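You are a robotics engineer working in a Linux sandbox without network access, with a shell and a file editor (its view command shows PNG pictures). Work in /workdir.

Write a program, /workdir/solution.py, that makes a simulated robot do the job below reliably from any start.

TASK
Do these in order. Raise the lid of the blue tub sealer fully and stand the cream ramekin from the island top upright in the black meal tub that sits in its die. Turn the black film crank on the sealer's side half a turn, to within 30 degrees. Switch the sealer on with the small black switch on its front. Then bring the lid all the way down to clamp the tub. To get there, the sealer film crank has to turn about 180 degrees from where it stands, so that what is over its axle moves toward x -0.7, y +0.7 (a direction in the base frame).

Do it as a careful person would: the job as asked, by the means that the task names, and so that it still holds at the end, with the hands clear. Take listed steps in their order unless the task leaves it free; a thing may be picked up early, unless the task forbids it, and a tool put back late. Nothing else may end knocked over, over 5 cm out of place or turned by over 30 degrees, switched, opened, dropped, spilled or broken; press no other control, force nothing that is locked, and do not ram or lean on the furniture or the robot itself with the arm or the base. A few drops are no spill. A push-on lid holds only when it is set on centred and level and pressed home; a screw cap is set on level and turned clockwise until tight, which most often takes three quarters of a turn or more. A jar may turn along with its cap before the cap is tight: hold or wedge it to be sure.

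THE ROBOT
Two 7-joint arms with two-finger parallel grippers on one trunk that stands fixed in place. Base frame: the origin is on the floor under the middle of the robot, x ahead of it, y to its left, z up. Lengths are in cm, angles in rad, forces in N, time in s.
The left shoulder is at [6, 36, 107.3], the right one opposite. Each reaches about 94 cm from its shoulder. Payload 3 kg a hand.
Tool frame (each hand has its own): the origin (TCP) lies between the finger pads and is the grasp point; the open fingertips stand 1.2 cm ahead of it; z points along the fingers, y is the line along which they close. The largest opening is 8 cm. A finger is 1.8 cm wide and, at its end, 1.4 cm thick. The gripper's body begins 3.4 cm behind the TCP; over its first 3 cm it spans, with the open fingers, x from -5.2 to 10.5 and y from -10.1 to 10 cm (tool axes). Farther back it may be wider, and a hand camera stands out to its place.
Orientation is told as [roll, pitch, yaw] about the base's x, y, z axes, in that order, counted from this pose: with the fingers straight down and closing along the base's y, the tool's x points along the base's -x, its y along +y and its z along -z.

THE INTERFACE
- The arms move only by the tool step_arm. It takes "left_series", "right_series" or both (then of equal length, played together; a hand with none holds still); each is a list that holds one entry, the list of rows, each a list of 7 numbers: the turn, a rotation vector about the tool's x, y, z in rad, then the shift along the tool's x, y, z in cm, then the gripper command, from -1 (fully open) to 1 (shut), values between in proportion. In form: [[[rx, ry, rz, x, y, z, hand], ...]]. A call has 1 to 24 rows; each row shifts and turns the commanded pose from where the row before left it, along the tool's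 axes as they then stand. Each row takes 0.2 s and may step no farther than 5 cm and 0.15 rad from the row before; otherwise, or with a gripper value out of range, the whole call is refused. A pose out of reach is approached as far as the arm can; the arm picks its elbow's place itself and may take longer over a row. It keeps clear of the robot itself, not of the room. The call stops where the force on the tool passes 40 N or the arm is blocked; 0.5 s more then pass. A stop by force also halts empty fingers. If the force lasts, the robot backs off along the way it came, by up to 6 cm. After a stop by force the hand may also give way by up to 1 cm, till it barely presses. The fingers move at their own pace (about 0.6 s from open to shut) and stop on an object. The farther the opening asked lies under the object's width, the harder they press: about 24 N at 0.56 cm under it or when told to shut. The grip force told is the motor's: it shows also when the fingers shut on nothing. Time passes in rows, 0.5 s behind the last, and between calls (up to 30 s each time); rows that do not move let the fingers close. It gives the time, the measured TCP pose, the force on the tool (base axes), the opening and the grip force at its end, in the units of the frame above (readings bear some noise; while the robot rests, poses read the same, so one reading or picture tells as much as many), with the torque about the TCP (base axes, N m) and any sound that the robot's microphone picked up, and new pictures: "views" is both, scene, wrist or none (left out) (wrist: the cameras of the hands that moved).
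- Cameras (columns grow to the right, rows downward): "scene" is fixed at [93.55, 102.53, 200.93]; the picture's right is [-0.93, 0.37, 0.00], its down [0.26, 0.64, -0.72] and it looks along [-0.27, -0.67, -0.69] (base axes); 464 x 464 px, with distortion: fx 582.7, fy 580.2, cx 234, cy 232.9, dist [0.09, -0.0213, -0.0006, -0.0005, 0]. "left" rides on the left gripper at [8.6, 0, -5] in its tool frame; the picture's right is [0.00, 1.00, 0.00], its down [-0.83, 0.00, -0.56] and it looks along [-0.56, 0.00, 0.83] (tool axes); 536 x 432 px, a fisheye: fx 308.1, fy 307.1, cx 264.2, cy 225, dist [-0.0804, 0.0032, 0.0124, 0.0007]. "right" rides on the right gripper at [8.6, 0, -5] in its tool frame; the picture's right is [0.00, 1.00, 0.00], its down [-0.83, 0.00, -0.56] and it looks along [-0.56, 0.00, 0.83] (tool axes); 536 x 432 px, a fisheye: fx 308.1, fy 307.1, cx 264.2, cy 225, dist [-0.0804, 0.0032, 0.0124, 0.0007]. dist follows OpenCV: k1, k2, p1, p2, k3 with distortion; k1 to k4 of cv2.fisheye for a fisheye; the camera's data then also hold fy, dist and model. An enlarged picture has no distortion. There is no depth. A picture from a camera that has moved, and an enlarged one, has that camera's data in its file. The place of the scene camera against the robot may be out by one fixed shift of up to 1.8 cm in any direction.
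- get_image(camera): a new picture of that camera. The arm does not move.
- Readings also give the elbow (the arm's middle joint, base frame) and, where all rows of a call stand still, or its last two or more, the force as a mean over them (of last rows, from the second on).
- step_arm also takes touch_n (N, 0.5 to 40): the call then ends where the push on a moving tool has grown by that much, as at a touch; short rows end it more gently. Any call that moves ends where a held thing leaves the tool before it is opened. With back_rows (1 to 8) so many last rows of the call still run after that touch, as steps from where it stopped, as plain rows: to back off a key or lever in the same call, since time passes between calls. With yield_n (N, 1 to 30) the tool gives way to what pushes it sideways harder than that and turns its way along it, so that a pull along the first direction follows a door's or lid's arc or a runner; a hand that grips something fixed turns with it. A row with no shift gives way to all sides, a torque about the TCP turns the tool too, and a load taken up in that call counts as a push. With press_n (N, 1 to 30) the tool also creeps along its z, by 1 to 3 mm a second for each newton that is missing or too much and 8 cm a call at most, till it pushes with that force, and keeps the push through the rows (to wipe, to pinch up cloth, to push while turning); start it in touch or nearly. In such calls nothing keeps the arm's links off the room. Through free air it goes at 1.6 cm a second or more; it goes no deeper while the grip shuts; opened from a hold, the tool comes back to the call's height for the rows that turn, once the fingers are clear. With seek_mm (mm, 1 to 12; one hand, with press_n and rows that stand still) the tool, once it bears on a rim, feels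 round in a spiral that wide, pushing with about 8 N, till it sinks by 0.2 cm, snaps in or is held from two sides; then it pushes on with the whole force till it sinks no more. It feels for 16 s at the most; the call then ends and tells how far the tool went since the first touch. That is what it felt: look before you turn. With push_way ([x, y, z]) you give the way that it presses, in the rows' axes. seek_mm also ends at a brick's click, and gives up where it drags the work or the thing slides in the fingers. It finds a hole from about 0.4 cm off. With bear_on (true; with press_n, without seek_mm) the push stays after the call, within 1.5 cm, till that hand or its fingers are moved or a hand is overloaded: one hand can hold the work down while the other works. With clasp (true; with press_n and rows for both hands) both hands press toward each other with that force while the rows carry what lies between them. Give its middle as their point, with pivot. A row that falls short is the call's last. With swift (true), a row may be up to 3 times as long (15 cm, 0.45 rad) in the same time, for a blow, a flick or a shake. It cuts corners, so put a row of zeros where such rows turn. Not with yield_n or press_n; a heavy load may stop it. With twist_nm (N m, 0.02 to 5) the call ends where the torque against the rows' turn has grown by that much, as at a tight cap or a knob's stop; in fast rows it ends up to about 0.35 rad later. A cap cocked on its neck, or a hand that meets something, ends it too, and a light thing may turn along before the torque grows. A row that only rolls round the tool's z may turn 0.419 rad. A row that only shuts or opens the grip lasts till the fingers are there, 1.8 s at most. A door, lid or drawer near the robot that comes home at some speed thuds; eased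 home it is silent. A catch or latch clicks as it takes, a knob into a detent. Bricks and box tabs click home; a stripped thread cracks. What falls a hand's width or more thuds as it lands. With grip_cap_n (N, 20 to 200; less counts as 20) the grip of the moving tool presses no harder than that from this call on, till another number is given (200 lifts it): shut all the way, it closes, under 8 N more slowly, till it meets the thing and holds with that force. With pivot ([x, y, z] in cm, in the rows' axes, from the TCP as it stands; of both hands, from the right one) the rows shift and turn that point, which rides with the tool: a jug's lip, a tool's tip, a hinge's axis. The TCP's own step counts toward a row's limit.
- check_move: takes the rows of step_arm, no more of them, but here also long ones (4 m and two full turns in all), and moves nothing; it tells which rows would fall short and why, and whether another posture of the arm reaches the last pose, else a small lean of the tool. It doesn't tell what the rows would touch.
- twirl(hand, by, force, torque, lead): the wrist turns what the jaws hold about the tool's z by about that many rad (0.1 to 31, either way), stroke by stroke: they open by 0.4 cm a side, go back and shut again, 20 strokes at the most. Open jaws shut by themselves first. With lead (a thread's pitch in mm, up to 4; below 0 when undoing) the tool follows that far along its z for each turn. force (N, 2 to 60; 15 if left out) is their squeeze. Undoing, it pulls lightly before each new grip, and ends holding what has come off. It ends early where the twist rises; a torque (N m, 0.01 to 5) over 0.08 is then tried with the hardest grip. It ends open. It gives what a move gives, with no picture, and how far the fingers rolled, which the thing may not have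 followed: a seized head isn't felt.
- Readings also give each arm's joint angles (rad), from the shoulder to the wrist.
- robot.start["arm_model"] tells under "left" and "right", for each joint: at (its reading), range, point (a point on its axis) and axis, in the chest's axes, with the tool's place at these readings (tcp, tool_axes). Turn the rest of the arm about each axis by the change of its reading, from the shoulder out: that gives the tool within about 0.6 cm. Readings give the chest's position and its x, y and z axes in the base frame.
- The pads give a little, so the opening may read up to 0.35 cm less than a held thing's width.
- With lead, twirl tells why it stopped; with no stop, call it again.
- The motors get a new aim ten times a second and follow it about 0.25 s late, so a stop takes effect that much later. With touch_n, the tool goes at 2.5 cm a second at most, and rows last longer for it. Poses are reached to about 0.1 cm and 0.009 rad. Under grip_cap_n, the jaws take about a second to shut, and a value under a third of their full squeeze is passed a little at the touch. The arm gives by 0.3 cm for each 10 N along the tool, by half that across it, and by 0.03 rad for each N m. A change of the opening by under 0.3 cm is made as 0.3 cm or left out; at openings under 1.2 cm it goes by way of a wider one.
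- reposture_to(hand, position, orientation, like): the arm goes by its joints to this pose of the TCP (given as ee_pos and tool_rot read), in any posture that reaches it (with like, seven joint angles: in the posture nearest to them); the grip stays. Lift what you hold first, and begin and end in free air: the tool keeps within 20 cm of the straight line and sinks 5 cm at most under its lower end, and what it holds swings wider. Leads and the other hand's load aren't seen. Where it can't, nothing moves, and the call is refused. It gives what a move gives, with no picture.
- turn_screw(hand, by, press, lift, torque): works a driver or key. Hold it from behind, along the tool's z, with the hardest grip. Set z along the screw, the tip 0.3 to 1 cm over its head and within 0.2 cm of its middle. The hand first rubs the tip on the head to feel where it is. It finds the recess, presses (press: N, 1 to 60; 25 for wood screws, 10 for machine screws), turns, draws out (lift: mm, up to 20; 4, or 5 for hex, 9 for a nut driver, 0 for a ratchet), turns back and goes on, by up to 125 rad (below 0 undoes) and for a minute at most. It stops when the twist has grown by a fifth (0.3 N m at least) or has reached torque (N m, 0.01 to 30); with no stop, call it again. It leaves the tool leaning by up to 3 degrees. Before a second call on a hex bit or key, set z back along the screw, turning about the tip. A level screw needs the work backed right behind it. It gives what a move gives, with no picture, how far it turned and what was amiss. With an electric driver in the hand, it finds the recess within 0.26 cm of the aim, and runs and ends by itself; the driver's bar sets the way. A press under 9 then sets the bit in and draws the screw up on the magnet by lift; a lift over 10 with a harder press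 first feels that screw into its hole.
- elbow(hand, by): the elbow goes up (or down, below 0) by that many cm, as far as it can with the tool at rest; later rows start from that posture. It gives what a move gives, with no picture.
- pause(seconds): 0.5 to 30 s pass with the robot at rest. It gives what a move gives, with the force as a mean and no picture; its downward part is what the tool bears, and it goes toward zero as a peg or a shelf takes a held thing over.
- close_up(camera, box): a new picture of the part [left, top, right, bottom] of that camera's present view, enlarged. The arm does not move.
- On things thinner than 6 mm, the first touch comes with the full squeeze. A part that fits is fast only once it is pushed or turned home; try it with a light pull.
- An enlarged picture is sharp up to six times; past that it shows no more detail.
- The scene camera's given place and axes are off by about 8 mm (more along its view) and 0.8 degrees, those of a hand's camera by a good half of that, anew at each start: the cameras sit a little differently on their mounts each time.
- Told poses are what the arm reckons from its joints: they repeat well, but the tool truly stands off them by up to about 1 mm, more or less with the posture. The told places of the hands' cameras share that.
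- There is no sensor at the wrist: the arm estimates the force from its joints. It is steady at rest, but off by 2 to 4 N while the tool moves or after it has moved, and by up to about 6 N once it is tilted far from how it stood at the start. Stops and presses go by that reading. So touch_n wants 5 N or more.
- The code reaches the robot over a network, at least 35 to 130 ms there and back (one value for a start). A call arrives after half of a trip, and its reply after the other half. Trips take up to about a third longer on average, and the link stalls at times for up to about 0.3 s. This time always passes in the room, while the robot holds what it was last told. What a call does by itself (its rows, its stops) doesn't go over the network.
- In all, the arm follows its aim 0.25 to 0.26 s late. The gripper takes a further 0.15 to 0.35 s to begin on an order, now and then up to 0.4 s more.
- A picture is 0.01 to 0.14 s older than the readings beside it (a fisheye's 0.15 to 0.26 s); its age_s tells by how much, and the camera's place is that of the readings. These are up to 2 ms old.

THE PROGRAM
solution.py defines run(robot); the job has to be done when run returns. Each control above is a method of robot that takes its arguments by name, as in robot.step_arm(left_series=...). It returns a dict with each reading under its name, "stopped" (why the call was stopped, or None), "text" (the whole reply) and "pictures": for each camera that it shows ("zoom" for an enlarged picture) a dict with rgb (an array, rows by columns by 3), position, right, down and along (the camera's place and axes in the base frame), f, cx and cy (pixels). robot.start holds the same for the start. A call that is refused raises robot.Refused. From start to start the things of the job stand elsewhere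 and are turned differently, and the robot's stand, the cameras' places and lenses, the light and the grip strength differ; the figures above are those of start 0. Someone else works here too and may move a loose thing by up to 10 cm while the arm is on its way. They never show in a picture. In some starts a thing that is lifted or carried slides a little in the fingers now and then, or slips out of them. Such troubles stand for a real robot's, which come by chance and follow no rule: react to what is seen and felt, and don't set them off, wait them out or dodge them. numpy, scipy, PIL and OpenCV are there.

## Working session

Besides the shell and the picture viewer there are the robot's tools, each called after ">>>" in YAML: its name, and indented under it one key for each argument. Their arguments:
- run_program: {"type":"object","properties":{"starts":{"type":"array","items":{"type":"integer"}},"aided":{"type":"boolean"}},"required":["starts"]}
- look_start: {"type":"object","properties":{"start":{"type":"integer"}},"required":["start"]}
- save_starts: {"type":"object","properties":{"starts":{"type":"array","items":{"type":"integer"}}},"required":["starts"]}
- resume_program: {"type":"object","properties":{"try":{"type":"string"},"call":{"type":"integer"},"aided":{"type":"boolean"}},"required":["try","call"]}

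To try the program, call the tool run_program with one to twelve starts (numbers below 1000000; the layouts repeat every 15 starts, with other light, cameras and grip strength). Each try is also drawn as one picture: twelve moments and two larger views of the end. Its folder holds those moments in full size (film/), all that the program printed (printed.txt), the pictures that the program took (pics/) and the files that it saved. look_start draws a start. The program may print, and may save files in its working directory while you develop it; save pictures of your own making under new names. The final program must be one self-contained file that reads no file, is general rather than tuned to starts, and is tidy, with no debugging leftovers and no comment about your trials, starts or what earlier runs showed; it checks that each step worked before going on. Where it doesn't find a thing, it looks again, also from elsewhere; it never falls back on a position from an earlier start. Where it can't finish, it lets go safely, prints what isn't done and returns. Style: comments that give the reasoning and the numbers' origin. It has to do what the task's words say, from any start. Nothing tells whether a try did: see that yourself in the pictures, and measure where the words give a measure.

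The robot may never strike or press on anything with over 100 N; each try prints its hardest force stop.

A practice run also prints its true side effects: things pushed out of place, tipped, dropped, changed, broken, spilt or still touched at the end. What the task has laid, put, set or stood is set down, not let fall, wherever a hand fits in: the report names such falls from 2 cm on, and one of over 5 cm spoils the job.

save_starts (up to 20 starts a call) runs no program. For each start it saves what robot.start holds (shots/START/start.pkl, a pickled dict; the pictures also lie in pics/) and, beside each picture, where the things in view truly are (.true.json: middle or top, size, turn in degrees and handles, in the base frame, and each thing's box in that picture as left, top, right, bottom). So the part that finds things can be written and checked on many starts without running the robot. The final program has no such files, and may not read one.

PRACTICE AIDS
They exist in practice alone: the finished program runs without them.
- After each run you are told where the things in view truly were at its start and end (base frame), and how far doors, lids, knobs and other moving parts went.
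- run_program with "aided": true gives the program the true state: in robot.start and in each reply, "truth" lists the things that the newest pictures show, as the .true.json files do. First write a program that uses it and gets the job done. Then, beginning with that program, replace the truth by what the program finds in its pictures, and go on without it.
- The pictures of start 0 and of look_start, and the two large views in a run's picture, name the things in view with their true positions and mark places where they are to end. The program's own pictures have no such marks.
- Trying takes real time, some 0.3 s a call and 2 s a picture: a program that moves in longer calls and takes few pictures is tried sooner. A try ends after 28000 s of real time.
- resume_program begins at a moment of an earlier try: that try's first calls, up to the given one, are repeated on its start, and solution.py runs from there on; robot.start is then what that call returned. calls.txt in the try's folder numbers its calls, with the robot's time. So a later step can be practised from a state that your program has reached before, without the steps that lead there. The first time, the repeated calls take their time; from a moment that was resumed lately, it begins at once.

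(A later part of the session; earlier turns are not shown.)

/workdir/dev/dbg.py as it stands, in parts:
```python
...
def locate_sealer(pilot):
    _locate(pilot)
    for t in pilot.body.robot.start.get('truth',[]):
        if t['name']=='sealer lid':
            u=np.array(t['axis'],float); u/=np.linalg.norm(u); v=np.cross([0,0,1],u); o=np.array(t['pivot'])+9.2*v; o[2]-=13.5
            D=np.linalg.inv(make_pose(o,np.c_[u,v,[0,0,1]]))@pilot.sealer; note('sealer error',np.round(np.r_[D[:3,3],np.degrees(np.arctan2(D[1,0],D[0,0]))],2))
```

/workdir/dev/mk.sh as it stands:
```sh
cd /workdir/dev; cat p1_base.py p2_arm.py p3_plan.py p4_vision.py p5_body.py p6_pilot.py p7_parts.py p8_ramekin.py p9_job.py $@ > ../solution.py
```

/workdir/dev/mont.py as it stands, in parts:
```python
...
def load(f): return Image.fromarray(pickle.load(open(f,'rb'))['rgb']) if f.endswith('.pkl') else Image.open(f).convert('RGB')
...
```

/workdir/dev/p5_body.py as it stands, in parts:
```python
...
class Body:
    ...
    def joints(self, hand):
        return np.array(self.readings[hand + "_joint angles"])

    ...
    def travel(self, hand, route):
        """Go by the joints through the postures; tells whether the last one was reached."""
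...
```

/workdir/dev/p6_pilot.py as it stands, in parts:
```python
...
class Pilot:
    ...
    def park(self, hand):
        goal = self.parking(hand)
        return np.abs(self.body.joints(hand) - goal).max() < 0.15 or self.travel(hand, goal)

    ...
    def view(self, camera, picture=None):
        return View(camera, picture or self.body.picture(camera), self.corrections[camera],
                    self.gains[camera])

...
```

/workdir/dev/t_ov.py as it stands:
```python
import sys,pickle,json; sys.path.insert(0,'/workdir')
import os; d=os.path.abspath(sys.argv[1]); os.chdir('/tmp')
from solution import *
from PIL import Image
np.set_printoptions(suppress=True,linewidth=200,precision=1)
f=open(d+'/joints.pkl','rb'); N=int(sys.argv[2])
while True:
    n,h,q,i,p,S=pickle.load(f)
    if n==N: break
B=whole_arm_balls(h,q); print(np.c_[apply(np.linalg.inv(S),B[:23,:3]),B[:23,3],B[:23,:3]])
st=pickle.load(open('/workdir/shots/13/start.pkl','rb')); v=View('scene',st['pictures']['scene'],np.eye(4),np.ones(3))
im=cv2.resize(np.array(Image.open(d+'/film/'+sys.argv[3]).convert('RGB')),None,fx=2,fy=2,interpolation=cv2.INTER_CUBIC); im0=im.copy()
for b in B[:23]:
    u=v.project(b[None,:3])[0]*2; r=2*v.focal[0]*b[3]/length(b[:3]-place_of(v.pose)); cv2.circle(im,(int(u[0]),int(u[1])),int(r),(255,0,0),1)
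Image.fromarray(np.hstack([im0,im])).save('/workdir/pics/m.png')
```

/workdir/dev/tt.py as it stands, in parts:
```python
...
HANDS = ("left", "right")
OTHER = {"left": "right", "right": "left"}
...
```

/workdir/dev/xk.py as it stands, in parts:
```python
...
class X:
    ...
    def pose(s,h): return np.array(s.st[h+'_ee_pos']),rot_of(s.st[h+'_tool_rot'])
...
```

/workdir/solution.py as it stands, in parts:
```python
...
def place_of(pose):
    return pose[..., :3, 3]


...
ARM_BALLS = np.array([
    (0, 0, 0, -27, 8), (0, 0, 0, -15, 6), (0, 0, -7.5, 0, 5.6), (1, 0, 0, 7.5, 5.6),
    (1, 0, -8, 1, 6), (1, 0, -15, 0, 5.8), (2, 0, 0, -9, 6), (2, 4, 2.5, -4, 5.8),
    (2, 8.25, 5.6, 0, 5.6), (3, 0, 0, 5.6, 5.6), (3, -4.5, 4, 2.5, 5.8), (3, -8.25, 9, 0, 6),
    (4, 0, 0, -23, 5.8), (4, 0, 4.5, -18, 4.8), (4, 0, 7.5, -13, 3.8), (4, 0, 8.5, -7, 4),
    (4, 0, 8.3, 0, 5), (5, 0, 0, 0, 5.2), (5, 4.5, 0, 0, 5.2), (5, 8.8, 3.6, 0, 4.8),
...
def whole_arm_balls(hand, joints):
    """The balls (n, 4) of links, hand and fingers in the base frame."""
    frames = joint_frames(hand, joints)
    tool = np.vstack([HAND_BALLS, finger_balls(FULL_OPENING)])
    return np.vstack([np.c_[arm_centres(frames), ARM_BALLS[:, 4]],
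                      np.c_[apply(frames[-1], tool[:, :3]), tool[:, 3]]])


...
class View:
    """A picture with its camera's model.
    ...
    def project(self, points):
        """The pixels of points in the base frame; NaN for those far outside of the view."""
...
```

View /workdir/pics/m.png

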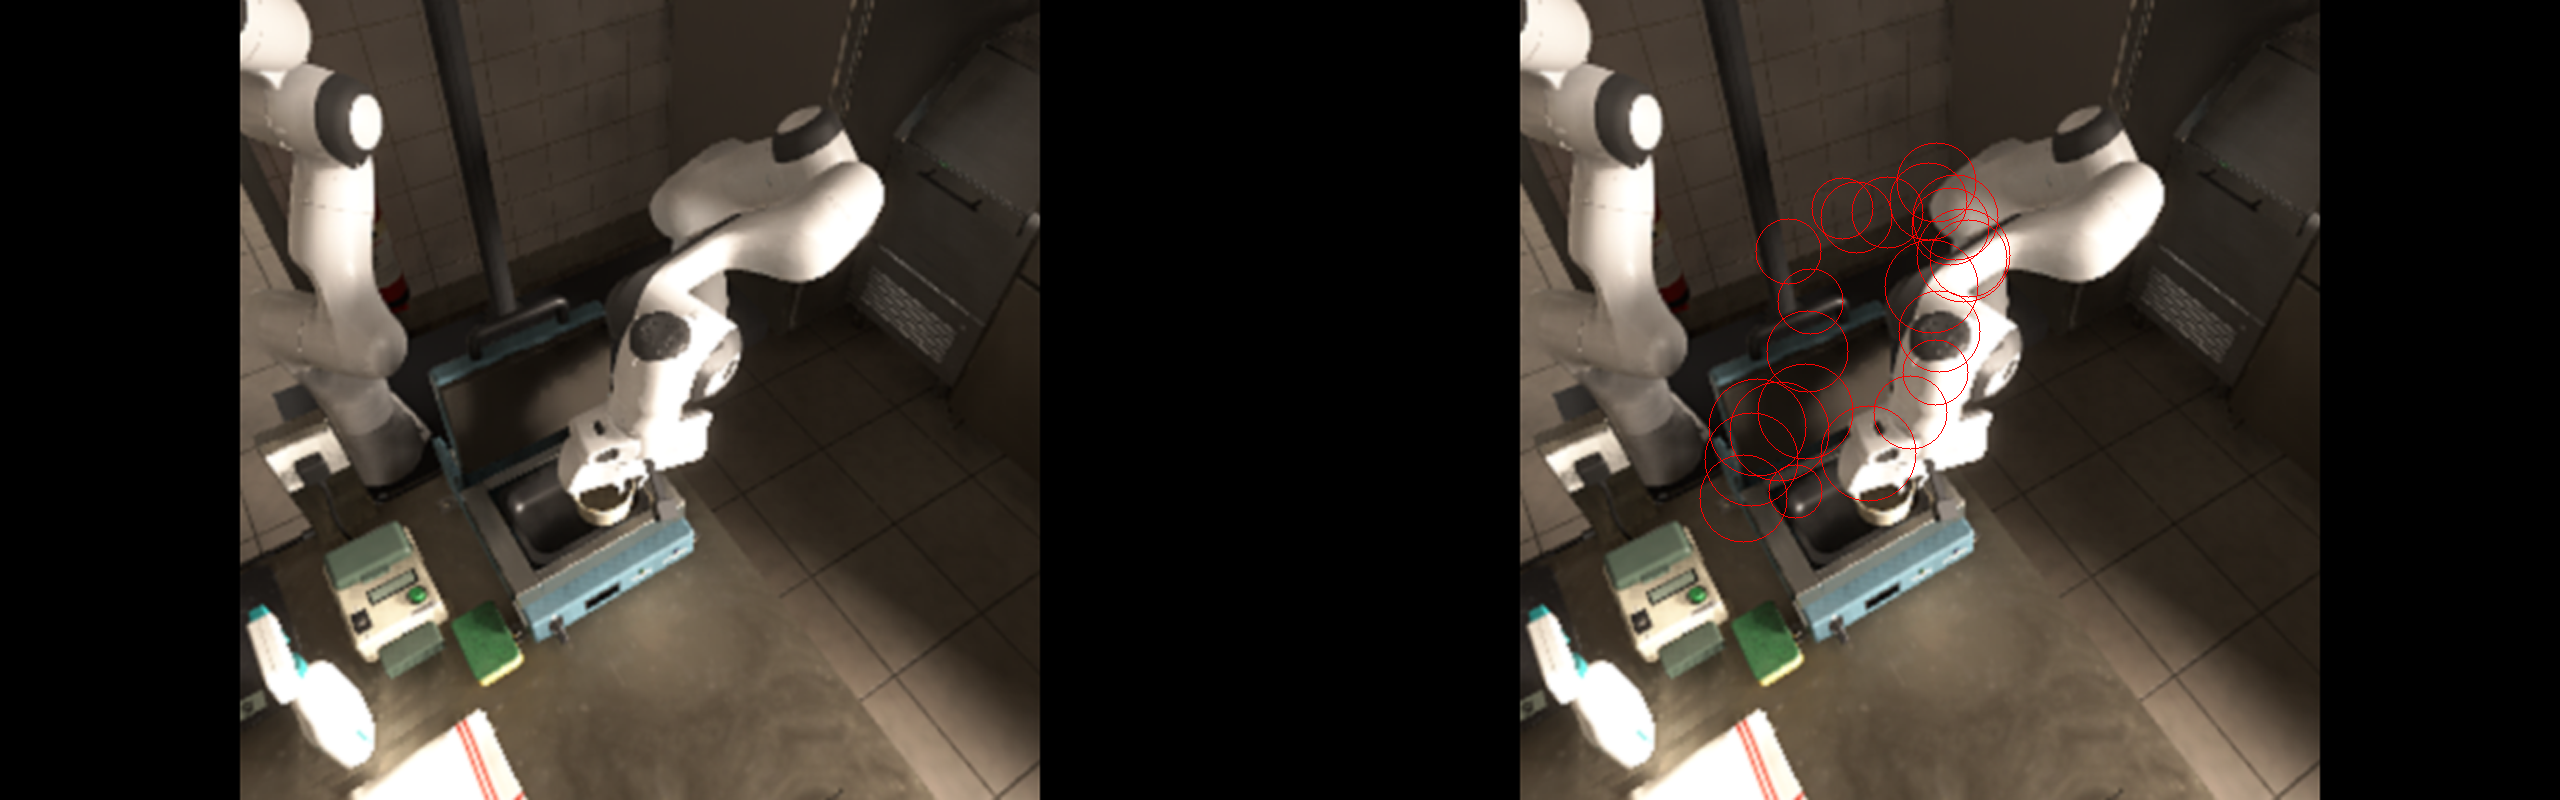

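```bash
cd /workdir/runs/012_start13; ls pics | grep -E '^06[5-9]|^07'; python3 - <<'E'
s=open('/workdir/dev/t_ov.py').read()
s=s.replace("np.array(Image.open(d+'/film/'+sys.argv[3]).convert('RGB')),None,fx=2,fy=2,","np.array(Image.open(d+'/film/'+sys.argv[3]).convert('RGB'))[:,120:520],(928,928),").replace("print(np.c_[apply","(np.c_[apply")
s=s.replace("Image.fromarray(np.hstack([im0,im]))","Image.fromarray(np.hstack([im0[:700,300:],im[:700,300:]]))")
open('/workdir/dev/t_ov.py','w').write(s)
E
python3 /workdir/dev/t_ov.py . 67 09_85s.png; cat /workdir/dev/t_col.py | head -20
```

```text
068_left.json
068_left.png
070_left.json
070_left.png
073_left.json
073_left.png
075_left.json
075_left.png
077_left.json
077_left.png
079_left.json
079_left.png
import os
rows=[]
for s in sorted(os.listdir('/workdir/shots'),key=int):
    T=truth_of(s); d=pickle.load(open(f'/workdir/shots/{s}/start.pkl','rb')); S=sealer_of(T)
    for c in ('scene','left','right'):
        v=View(c,d['pictures'][c],np.eye(4))
        rgb,pl=v.flatten(label_frame(S),9,8,0.4)
        if np.isnan(rgb).mean()>.2: continue
        lid=np.nanmedian(rgb[np.abs(pl[...,1])>4.5],0); 
        y=yellowness(rgb); lab=rgb.reshape(-1,3)[np.argsort(-np.nan_to_num(y).ravel())[50]]
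        bg=np.median(v.rgb.reshape(-1,3),0)
        b=lambda r:(r[...,2]-r[...,0])/(r.sum(-1)+30)
        g=lambda r:((r[...,2]+r[...,1])/2-r[...,0])/(r.sum(-1)+30)
        rows.append((b(lid),b(bg),g(lid),g(bg),yellowness(lab),yellowness(bg),lid.mean(),int(s),'slr'.index(c[0])))
R=np.array(rows); np.set_printoptions(precision=3,suppress=True,linewidth=150)
print(np.percentile(R[:,:7],[0,5,50,95,100],axis=0)); print(np.percentile(R[:,0]-R[:,1],[0,5,50,100]),np.percentile(R[:,2]-R[:,3],[0,5,50,100]))
print(R[np.argsort(R[:,0]-R[:,1])[:5]])
```

View /workdir/pics/m.png

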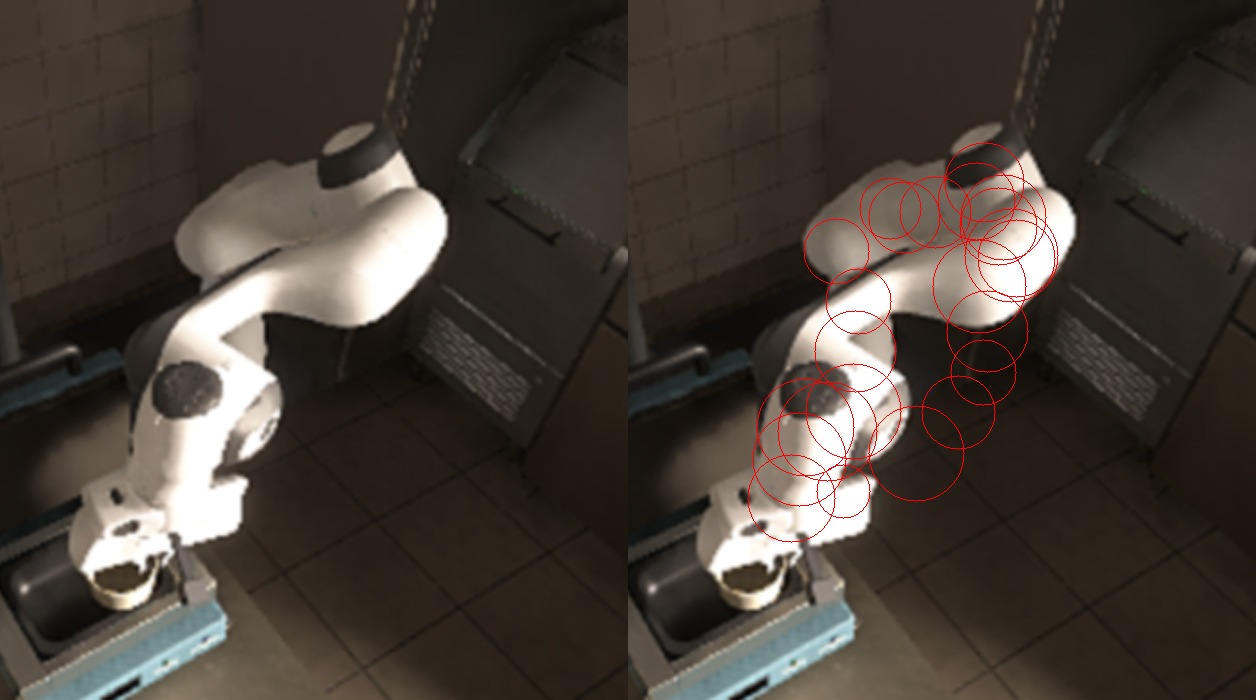

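```bash
cat > /workdir/dev/e6.py <<'E'
import pickle
def run(robot):
    body=Body(robot); pilot=Pilot(body); locate_sealer(pilot); out=[]
    Q=[[0.0,0.3,0,1.7,0,1.7,0],[0.3,0.3,0.0,1.6,1.5,1.5,0],[-0.2,0.5,1.3,1.5,-1.3,1.5,0],[0.5,0.2,-0.9,1.6,0.9,1.2,0]]
    for h in HANDS:
        pilot.park(OTHER[h])
        for q in Q:
            q=np.array(q,float)
            if pilot.travel(h,q):
                v=pilot.view('scene'); out.append((v.__dict__,{k:body.joints(k) for k in HANDS}))
            else: print('no',h,q)
    pickle.dump(out,open('arm.pkl','wb'))
E
cd /workdir/dev; sh mk.sh dbg.py e6.py
```

```text
(no output)
```

>>> run_program:
  starts: [1]
  aided: true

```text
start 1: the program ran to its end; ended at 75 s after 52 calls; force stops 0; side effects: none; picture: runs/013_start1/film.png
truly, at the start (base frame, cm): sealer lid middle [71.0, 2.4, 101.6], turned to 3.0 degrees (shut 0.0, open 85.0); ramekin middle [59.7, 31.3, 90.0], turned 3.0 degrees; sealer film crank middle [70.0, -13.7, 97.2], turned to -0.0 degrees (shut 0.0, open 360.0); tub sealer power switch middle [81.0, 16.4, 90.9], turned to -0.0 degrees (shut 0.0, open 50.0)
truly, at the end (base frame, cm): sealer lid middle [71.0, 2.4, 101.6], turned to 3.0 degrees (shut 0.0, open 85.0); ramekin middle [59.7, 31.3, 90.0], turned 3.0 degrees; sealer film crank middle [70.0, -13.7, 97.2], turned to -0.0 degrees (shut 0.0, open 360.0); tub sealer power switch middle [81.0, 16.4, 90.9], turned to -0.0 degrees (shut 0.0, open 50.0)
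truly, parts that move: sealer lid turns from 0 (shut) to 85 (open) degrees: 3 at the start, 3 to 3 on the way, 3 at the end; sealer film crank turns from 0 (shut) to 360 (open) degrees: -0 at the start, -0 to -0 on the way, -0 at the end; tub sealer power switch turns from 0 (shut) to 50 (open) degrees: -0 at the start, -0 to -0 on the way, -0 at the end; label printer print button slides from 0 (shut) to 5 (open) mm: -0 at the start, -0 to -0 on the way, -0 at the end; printer roll cover turns from 0 (shut) to 95 (open) degrees: -0 at the start, -0 to -0 on the way, -0 at the end; spray bottle trigger turns from 0 (shut) to 20 (open) degrees: -0 at the start, -0 to -0 on the way, -0 at the end; label printer power switch turns from 0 (shut) to 50 (open) degrees: -0 at the start, -0 to -0 on the way, -0 at the end; thermometer switch slides from 0 (shut) to 12 (open) mm: 0 at the start, 0 to 0 on the way, 0 at the end
```

```bash
cat > /workdir/dev/t_ov2.py <<'E'
import sys,pickle,json,os; sys.path.insert(0,'/workdir'); os.chdir('/tmp')
from solution import *
from PIL import Image
ims=[]
for d,J in pickle.load(open('/workdir/runs/013_start1/arm.pkl','rb')):
    v=View.__new__(View); v.__dict__=d
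    im=cv2.resize(v.rgb.clip(0,255).astype(np.uint8),None,fx=1.25,fy=1.25,interpolation=cv2.INTER_CUBIC)
    for h in HANDS:
        for b in whole_arm_balls(h,J[h])[:len(ARM_BALLS)]:
            u=v.project(b[None,:3])[0]*1.25; r=1.25*v.focal[0]*b[3]/((b[:3]-place_of(v.pose))@v.pose[:3,2])
            if np.isfinite(u).all(): cv2.circle(im,(int(u[0]),int(u[1])),int(r),(255,0,0),1)
    ims.append(im[:420,100:])
Image.fromarray(np.vstack([np.hstack(ims[:4]),np.hstack(ims[4:])])).save('/workdir/pics/m.png')
E
python3 /workdir/dev/t_ov2.py
```

```text
(no output)
```

View /workdir/pics/m.png

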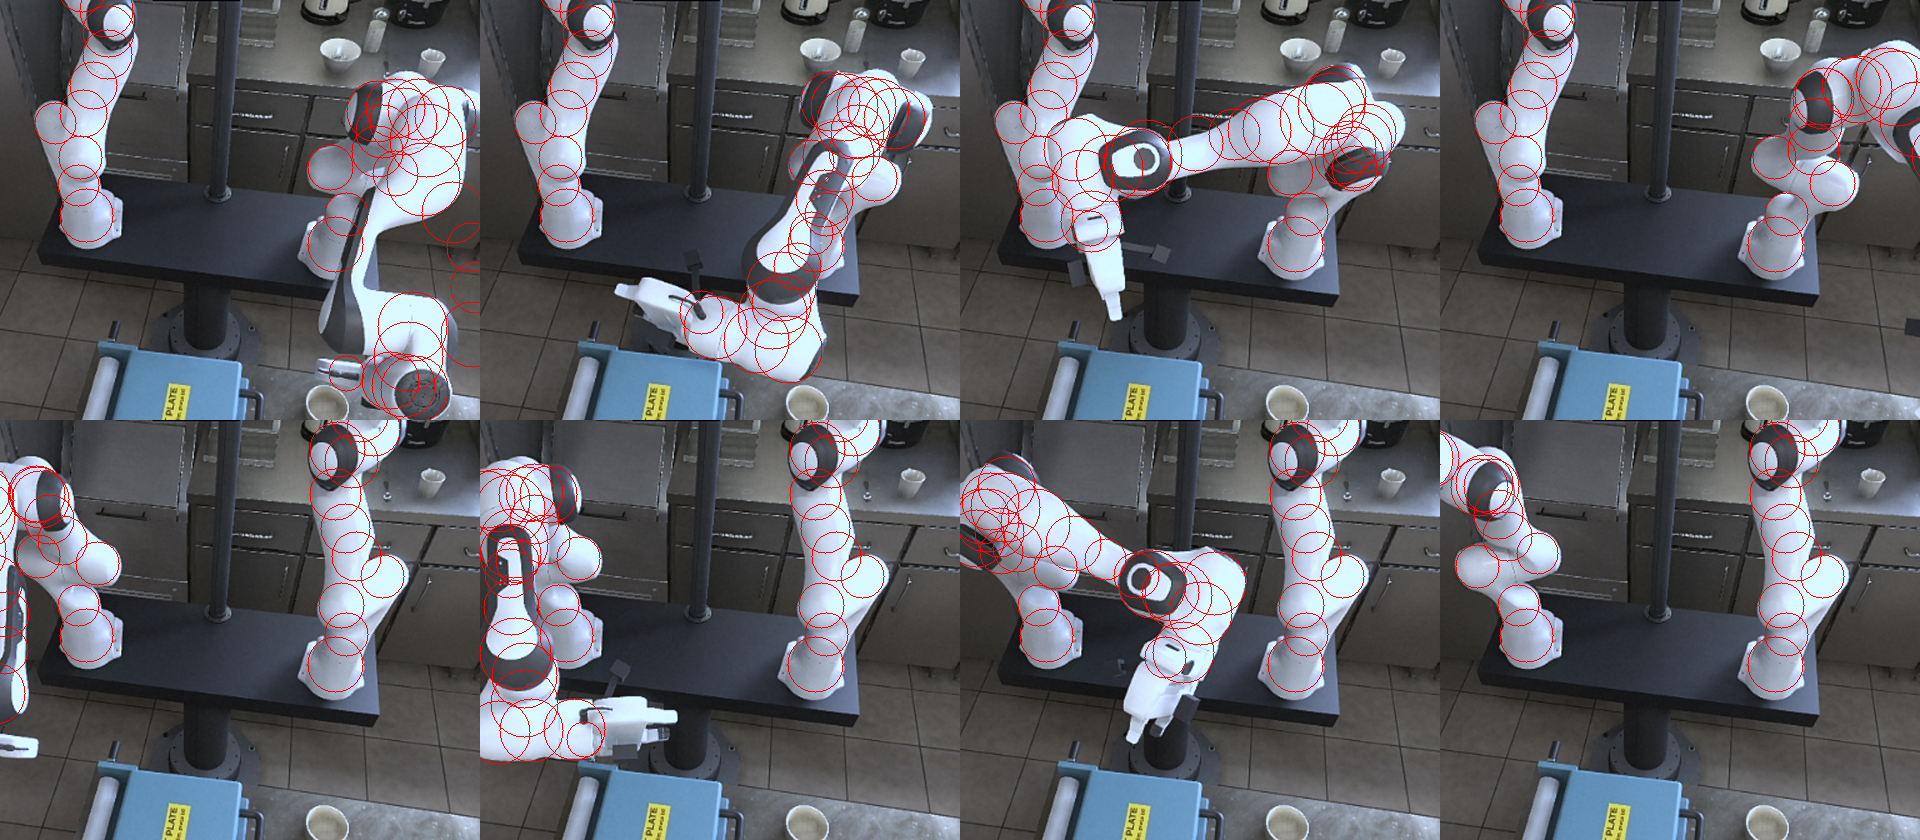

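```bash
cd /workdir && ls dev runs | head -100 && cat dev/mk.sh && cat dev/p1_base.py dev/p2_arm.py
```

```text
dev:
core.py
dbg.py
e1.py
e2.py
e3.py
e4.py
e5.py
e6.py
kin.py
meas.py
mk.sh
mock.py
mont.py
o1.txt
o2.txt
old_job.py
p1_base.py
p2_arm.py
p3_plan.py
p4_vision.py
p5_body.py
p6_job.py
p6_pilot.py
p7_parts.py
p8_ramekin.py
p9_job.py
t_cal.py
t_col.py
t_dbg.py
t_fit.py
t_j.py
t_ov.py
t_ov2.py
t_plan.py
t_see.py
tt.py
xk.py
xlib.py

runs:
002_start1
003_start1
004_start1
005_start1
006_start8
009_start0
009_start1
009_start12
009_start13
009_start4
009_start9
010_start0
010_start4
011_start0
011_start13
011_start4
012_start13
013_start1
cd /workdir/dev; cat p1_base.py p2_arm.py p3_plan.py p4_vision.py p5_body.py p6_pilot.py p7_parts.py p8_ramekin.py p9_job.py $@ > ../solution.py
"""Load a tub sealer: lid up, ramekin in, film crank half a turn, switch on, lid clamped.

The sealer is bolted down, so it is located once, precisely, and its lid, crank and switch
are then worked along their known arcs.  For every move many grasps are tried on a model of
the arms and the room, and the one with the most room to spare is taken.  Every step is
checked by feel and in a picture before the next one begins.

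Lengths are in cm and forces in N.  Joint angles are in rad, all other angles in degrees.
A pose is a 4 x 4 matrix.
"""
from collections import namedtuple
from functools import cache
from itertools import combinations

import cv2
import numpy as np
from scipy.ndimage import gaussian_filter, maximum_filter
from scipy.optimize import least_squares
from scipy.spatial.transform import Rotation


class Failure(Exception):
    """A step did not work; the text says why."""


class Miss(Failure):
    """An attempt did not work, but another one may."""


# --------------------------------------------------------------------------------------
# Poses.  Every function broadcasts, so that many candidates are handled at once.
# --------------------------------------------------------------------------------------

X, Y, Z = 0, 1, 2


def shift(x, y, z):
    offset = np.stack(np.broadcast_arrays(x, y, z), -1)
    pose = np.tile(np.eye(4), offset.shape[:-1] + (1, 1))
    pose[..., :3, 3] = offset
    return pose


def spin(axis, degrees):
    angle = np.radians(degrees)
    pose = np.tile(np.eye(4), np.shape(angle) + (1, 1))
    i, j = (axis + 1) % 3, (axis + 2) % 3
    pose[..., i, i] = pose[..., j, j] = np.cos(angle)
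    pose[..., j, i] = np.sin(angle)
    pose[..., i, j] = -np.sin(angle)
    return pose


def make_pose(position, axes):
    pose = shift(*position)
    pose[:3, :3] = axes
    return pose


def apply(pose, points):
    """Points (m, 3) given in the pose's frame, in the frame that the pose is given in."""
    return np.asarray(points) @ np.swapaxes(pose[..., :3, :3], -1, -2) + pose[..., None, :3, 3]


def place_of(pose):
    return pose[..., :3, 3]


def dot(a, b):
    return (a * b).sum(-1)


def length(vectors):
    return np.sqrt(dot(vectors, vectors))


def grid(*values):
    """Every combination of the values, as one flat array for each argument."""
    return [axis.ravel().astype(float) for axis in np.meshgrid(*values, indexing="ij")]


def wrap(degrees):
    return (degrees + 180.0) % 360.0 - 180.0


def steps(first, last, longest):
    """Evenly spaced values from first to last, no farther apart than longest."""
    return np.linspace(first, last, max(1, int(np.ceil(abs(last - first) / longest))) + 1)


# --------------------------------------------------------------------------------------
# The things of the job, as measured in close-up pictures.
# Sealer frame: origin on the island top under the sealer's middle, x along the lid's hinge
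# (the crank is on the -x side), y toward the front, z up.
# --------------------------------------------------------------------------------------

ISLAND_TOP = 88.0                   # base frame; a first guess that the close look refines
LABEL_MIDDLE = (0.0, 11.15, 1.45)   # the yellow label on the lid, lid frame
LABEL_HALF = np.array([5.45, 2.0])
LID_REST, LID_OPEN = 3.0, 85.0      # resting on the tub, and at its back stop; clamped is 0
LID_BAR = (0.0, 26.15, 0.2)         # middle of the handle's bar, lid frame
CRANK_GRIP = (-18.2, 0.0, 3.4)      # 1.1 cm from the end of the 5 cm long grip, crank frame
SWITCH_THROW = 50.0                 # the lever points 25 degrees down when off, 25 up when on
SWITCH_TIP = (0.0, 2.5, 0.0)        # 0.2 cm short of the lever's end, switch frame
TUB_FLOOR = (0.0, 3.0, 6.9)         # middle of the tub's floor
TUB_RIM = 11.2                      # height of the tub's flange
RAMEKIN_RADIUS, RAMEKIN_HEIGHT, RAMEKIN_WALL = 4.3, 4.0, 0.35
RAMEKIN_TAPER = 8.0                 # its wall leans outward


def lid_frame(angle):
    return shift(0, -9.2, 13.5) @ spin(X, angle)


def crank_frame(angle):
    """Angles count in the asked sense: from the top over the front to the bottom."""
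    return shift(0, -13.7, 9.0) @ spin(X, -angle)


def switch_frame(angle):
    return shift(10.0, 15.0, 3.6) @ spin(X, angle - SWITCH_THROW / 2)


# Solids as (lowest corner, highest corner) in the sealer frame.
FIXED_SOLIDS = {
    "island": ((-20.4, -21, -88), (150, 80, 0)),
    "housing": ((-13, -16.3, 0), (13, 15, 6)),
    "die": ((-13.1, -8, 6), (13.1, 11.8, 10.7)),
    "tub flange": ((-10.3, -4.7, 10), (10.3, 10.7, TUB_RIM)),
    "film roll": ((-13.1, -16.4, 6), (13.1, -8.2, 13)),
    "switch": ((9.3, 15, 2), (10.7, 17.8, 5.2)),
    # Flat things (thermometer, cloth) may lie anywhere on the island top.
    "flat things": ((-20.4, 15, 0), (40, 80, 2.9)),
    # The island beyond the sealer is crowded, with things that get taller farther out.
    "low things": ((14.5, -21, 0), (40, 19, 4.2)),
    "printer": ((18, -21, 0), (40, 10, 12)),
    "socket": ((23, -24, 0), (40, -11, 28)),
    "tall things": ((31, -21, 0), (150, 80, 31)),
}
LID_SOLIDS = {      # lid frame
    "lid": ((-12.2, -0.3, -2.7), (12.2, 21.9, 1.3)),
    "lid bar": ((-6.6, 25.3, -0.7), (6.6, 27.1, 1.1)),
    "near leg": ((-6.6, 21.9, -0.7), (-4.9, 27.1, 1.1)),
    "far leg": ((4.9, 21.9, -0.7), (6.6, 27.1, 1.1)),
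}
CRANK_SOLIDS = {    # crank frame
    "crank arm": ((-14.4, -1, -1.6), (-13, 1, 4.2)),
    "crank grip": ((-19.4, -0.9, 2.5), (-14.2, 0.9, 4.3)),
}
RAMEKIN_SOLIDS = {"ramekin": ((-20.4, 15, 0), (40, 80, RAMEKIN_HEIGHT))}     # wherever it is moved
UNKNOWN_ROOM = ((20, -200, 0), (200, 200, 120))     # base frame, until the sealer is found
ROBOT_SOLIDS = {    # base frame
    "platform": ((-25, -51, 0), (18, 51, 74)),
    "mast": ((-23, -4, 74), (-15, 4, 220)),
    "behind": ((-130, -200, 0), (-30, 200, 250)),           # never looked at, so kept out of
}


# --------------------------------------------------------------------------------------
# The arms.  The link lengths are the distances between the joint points of arm_model.
# --------------------------------------------------------------------------------------

HANDS = ("left", "right")
OTHER = {"left": "right", "right": "left"}
SHOULDER = {"left": np.array([6, 36, 107.3]), "right": np.array([6, -36, 107.3])}
UPPER_ARM, FOREARM, ELBOW_OFFSET, WRIST_OFFSET, WRIST_TO_TCP = 31.6, 38.4, 8.25, 8.8, 20.7
# For each joint: quarter turns about x, then the offsets along x and z from the joint before.
LINKS = ((0, 0, 0), (-1, 0, 0), (1, 0, UPPER_ARM), (1, ELBOW_OFFSET, 0),
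         (-1, -ELBOW_OFFSET, FOREARM), (1, 0, 0), (1, WRIST_OFFSET, WRIST_TO_TCP))
# A joint's angle in that chain is its reading times JOINT_SIGN plus JOINT_ZERO.
JOINT_SIGN = {"left": np.array([-1, 1, -1, -1, -1, -1, -1]),
              "right": np.array([1, 1, 1, -1, 1, -1, 1])}
JOINT_ZERO = np.array([0, 0, 0, 0, 0, np.pi, np.pi])
# The ranges of arm_model, but with joint 4 stopping short of the stretched arm (0.47).
JOINT_LOW = np.array([-2.86, -1.72, -2.86, 0.55, -2.86, -0.57, -3.64])
JOINT_HIGH = np.array([2.86, 1.72, 2.86, 3.03, 2.86, 3.12, 2.07])
# Folded up over its own shoulder, fingers down, 55 cm over the island.
PARKED = np.array([0.0, -0.65, 0.0, 1.6, 0.0, 2.19, 0.0])

# Balls that cover the links, fitted to pictures: joint frame, x, y, z, radius.
ARM_BALLS = np.array([
    (0, 0, 0, -27, 8), (0, 0, 0, -15, 6), (0, 0, -7.5, 0, 5.6), (1, 0, 0, 7.5, 5.6),
    (1, 0, -8, 1, 6), (1, 0, -15, 0, 5.8), (2, 0, 0, -9, 6), (2, 4, 2.5, -4, 5.8),
    (2, 8.25, 5.6, 0, 5.6), (3, 0, 0, 5.6, 5.6), (3, -4.5, 4, 2.5, 5.8), (3, -8.25, 9, 0, 6),
    (4, 0, 0, -23, 5.8), (4, 0, 4.5, -18, 4.8), (4, 0, 7.5, -13, 3.8), (4, 0, 8.5, -7, 4),
    (4, 0, 8.3, 0, 5), (5, 0, 0, 0, 5.2), (5, 4.5, 0, 0, 5.2), (5, 8.8, 3.6, 0, 4.8),
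    (5, 8.8, -1, 0, 4.8), (6, 0, 0, -13.5, 4.8), (6, 0, -6.5, -12.3, 3)])
FIXED_BALLS, UPPER_BALLS, WRIST_BALLS = 4, 8, 16    # where the list passes to the next part
# Tool frame: x, y, z, radius.  The body, the block on its back, the plug, the camera's bracket
# and the camera.
HAND_BALLS = np.array(
    [(x, y, z, 1.2) for y in np.linspace(-9, 9, 10) for z in (-4.5, -6.8, -9.1) for x in (-0.9, 0.9)]
    + [(-4.3, y, z, 1.0) for y in (-1.3, 1.3) for z in (-4.3, -7.5)]
    + [(0, 8.8, -10.8, 1.5), (5.5, 0, -8.2, 1.3), (8.8, 0, -6.3, 2.2)])
FULL_OPENING = 8.0


def finger_balls(opening):
    return np.array([(0, side * (opening / 2 + y), z, radius) for side in (-1, 1)
                     for y, z, radius in ((0.7, 0.35, 0.95), (0.9, -1, 1.0), (1.6, -2.5, 1.2))])


def joint_frames(hand, joints):
    """The poses (..., 7, 4, 4) of the seven joint frames; the last one is the tool's."""
    angles = joints * JOINT_SIGN[hand] + JOINT_ZERO
    cos, sin = np.cos(angles), np.sin(angles)
    frames = np.zeros(angles.shape + (4, 4))
    frames[..., 3, 3] = 1
    (x, y, z), origin = np.eye(3), SHOULDER[hand]
    for i, (quarter, along_x, along_z) in enumerate(LINKS):
        if quarter:
            y, z = quarter * z, -quarter * y
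        origin = origin + along_x * x + along_z * z
        c, s = cos[..., i, None], sin[..., i, None]
        x, y = c * x + s * y, c * y - s * x
        for column, vector in enumerate((x, y, z, origin)):
            frames[..., i, :3, column] = vector
    return frames


def postures(hand, pose, last_joint):
    """The four postures (..., 4, 7) that reach a pose with joint 7 given; NaN where none does.

    Joint 7 fixes the wrist point.  The triangle of shoulder, elbow and wrist then gives
    joint 4 and the forearm's angle to the line from wrist to shoulder.  Two values of
    joint 6 give that angle, and for each the upper arm can be aimed in two ways.
    """
    a7 = (last_joint * JOINT_SIGN[hand][6] + JOINT_ZERO[6])[..., None]
    x6 = pose[..., :3, X] * np.cos(a7) - pose[..., :3, Y] * np.sin(a7)
    y6 = -pose[..., :3, Z]
    line = SHOULDER[hand] - (place_of(pose) + WRIST_TO_TCP * y6 - WRIST_OFFSET * x6)
    span = length(line)
    line = line / span[..., None]
    upper, upper_skew = np.hypot(UPPER_ARM, ELBOW_OFFSET), np.arctan2(ELBOW_OFFSET, UPPER_ARM)
    fore, fore_skew = np.hypot(FOREARM, ELBOW_OFFSET), np.arctan2(ELBOW_OFFSET, FOREARM)
    found = []
    with np.errstate(invalid="ignore", divide="ignore"):
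        at_wrist = np.arccos((span**2 + fore**2 - upper**2) / (2 * span * fore)) + fore_skew
        at_elbow = np.arccos((upper**2 + fore**2 - span**2) / (2 * upper * fore))
        a4 = at_elbow - np.pi - upper_skew - fore_skew
        sin4, cos4 = np.sin(a4)[..., None], np.cos(a4)[..., None]
        along_x, along_y = -dot(x6, line), -dot(y6, line)
        spread = np.arccos(np.cos(at_wrist) / np.hypot(along_x, along_y))
        for a6 in (np.arctan2(along_x, along_y) + side * spread for side in (1, -1)):
            sin6, cos6 = np.sin(a6)[..., None], np.cos(a6)[..., None]
            z5, x5 = sin6 * x6 + cos6 * y6, cos6 * x6 - sin6 * y6
            x4 = line - dot(line, z5)[..., None] * z5
            x4 /= length(x4)[..., None]
            a5 = np.arctan2(-dot(x5, np.cross(x4, z5)), dot(x5, x4))
            z3, x3 = sin4 * x4 + cos4 * z5, cos4 * x4 - sin4 * z5
            for side in (1, -1):
                a2 = side * np.arccos(z3[..., Z])
                a1 = np.arctan2(side * z3[..., Y], side * z3[..., X])
                outward = np.cos(a1) * x3[..., X] + np.sin(a1) * x3[..., Y]
                a3 = np.arctan2(np.cos(a1) * x3[..., Y] - np.sin(a1) * x3[..., X],
                                np.cos(a2) * outward - np.sin(a2) * x3[..., Z])
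                found.append(np.stack(np.broadcast_arrays(a1, a2, a3, a4, a5, a6, a7[..., 0]), -1))
    joints = (np.stack(found, -2) - JOINT_ZERO) * JOINT_SIGN[hand]
    middle = (JOINT_LOW + JOINT_HIGH) / 2
    return (joints - middle + np.pi) % (2 * np.pi) - np.pi + middle


def track(hand, joints, goals):
    """Where step_arm takes the joints (n, 7) for goals nearby: it moves them least."""
    for _ in range(2):
        frames = joint_frames(hand, joints)
        tool, axes = frames[:, -1], frames[:, :, :3, Z] * JOINT_SIGN[hand][:, None]
        levers = (place_of(tool)[:, None] - place_of(frames)) / 100
        rates = np.concatenate([np.cross(axes, levers), axes], -1)
        turn = np.cross(tool[:, :3, :3], goals[:, :3, :3], axis=1).sum(-1) / 2
        error = np.concatenate([(place_of(goals) - place_of(tool)) / 100, turn], -1)
        normal = np.swapaxes(rates, 1, 2) @ rates + 1e-7 * np.eye(6)
        joints = joints + (rates @ np.linalg.solve(normal, error[..., None]))[..., 0]
    return joints


def joint_margin(joints):
    """How far the joint nearest to its end is from it; below 0 for a posture that is none."""
    return np.nan_to_num(np.minimum(joints - JOINT_LOW, JOINT_HIGH - joints).min(-1), nan=-1.0)


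def arm_centres(frames):
    links = frames[..., ARM_BALLS[:, 0].astype(int), :3, :]
    return (links[..., :3] @ ARM_BALLS[:, 1:4, None])[..., 0] + links[..., 3]


def whole_arm_balls(hand, joints):
    """The balls (n, 4) of links, hand and fingers in the base frame."""
    frames = joint_frames(hand, joints)
    tool = np.vstack([HAND_BALLS, finger_balls(FULL_OPENING)])
    return np.vstack([np.c_[arm_centres(frames), ARM_BALLS[:, 4]],
                      np.c_[apply(frames[-1], tool[:, :3]), tool[:, 3]]])
```

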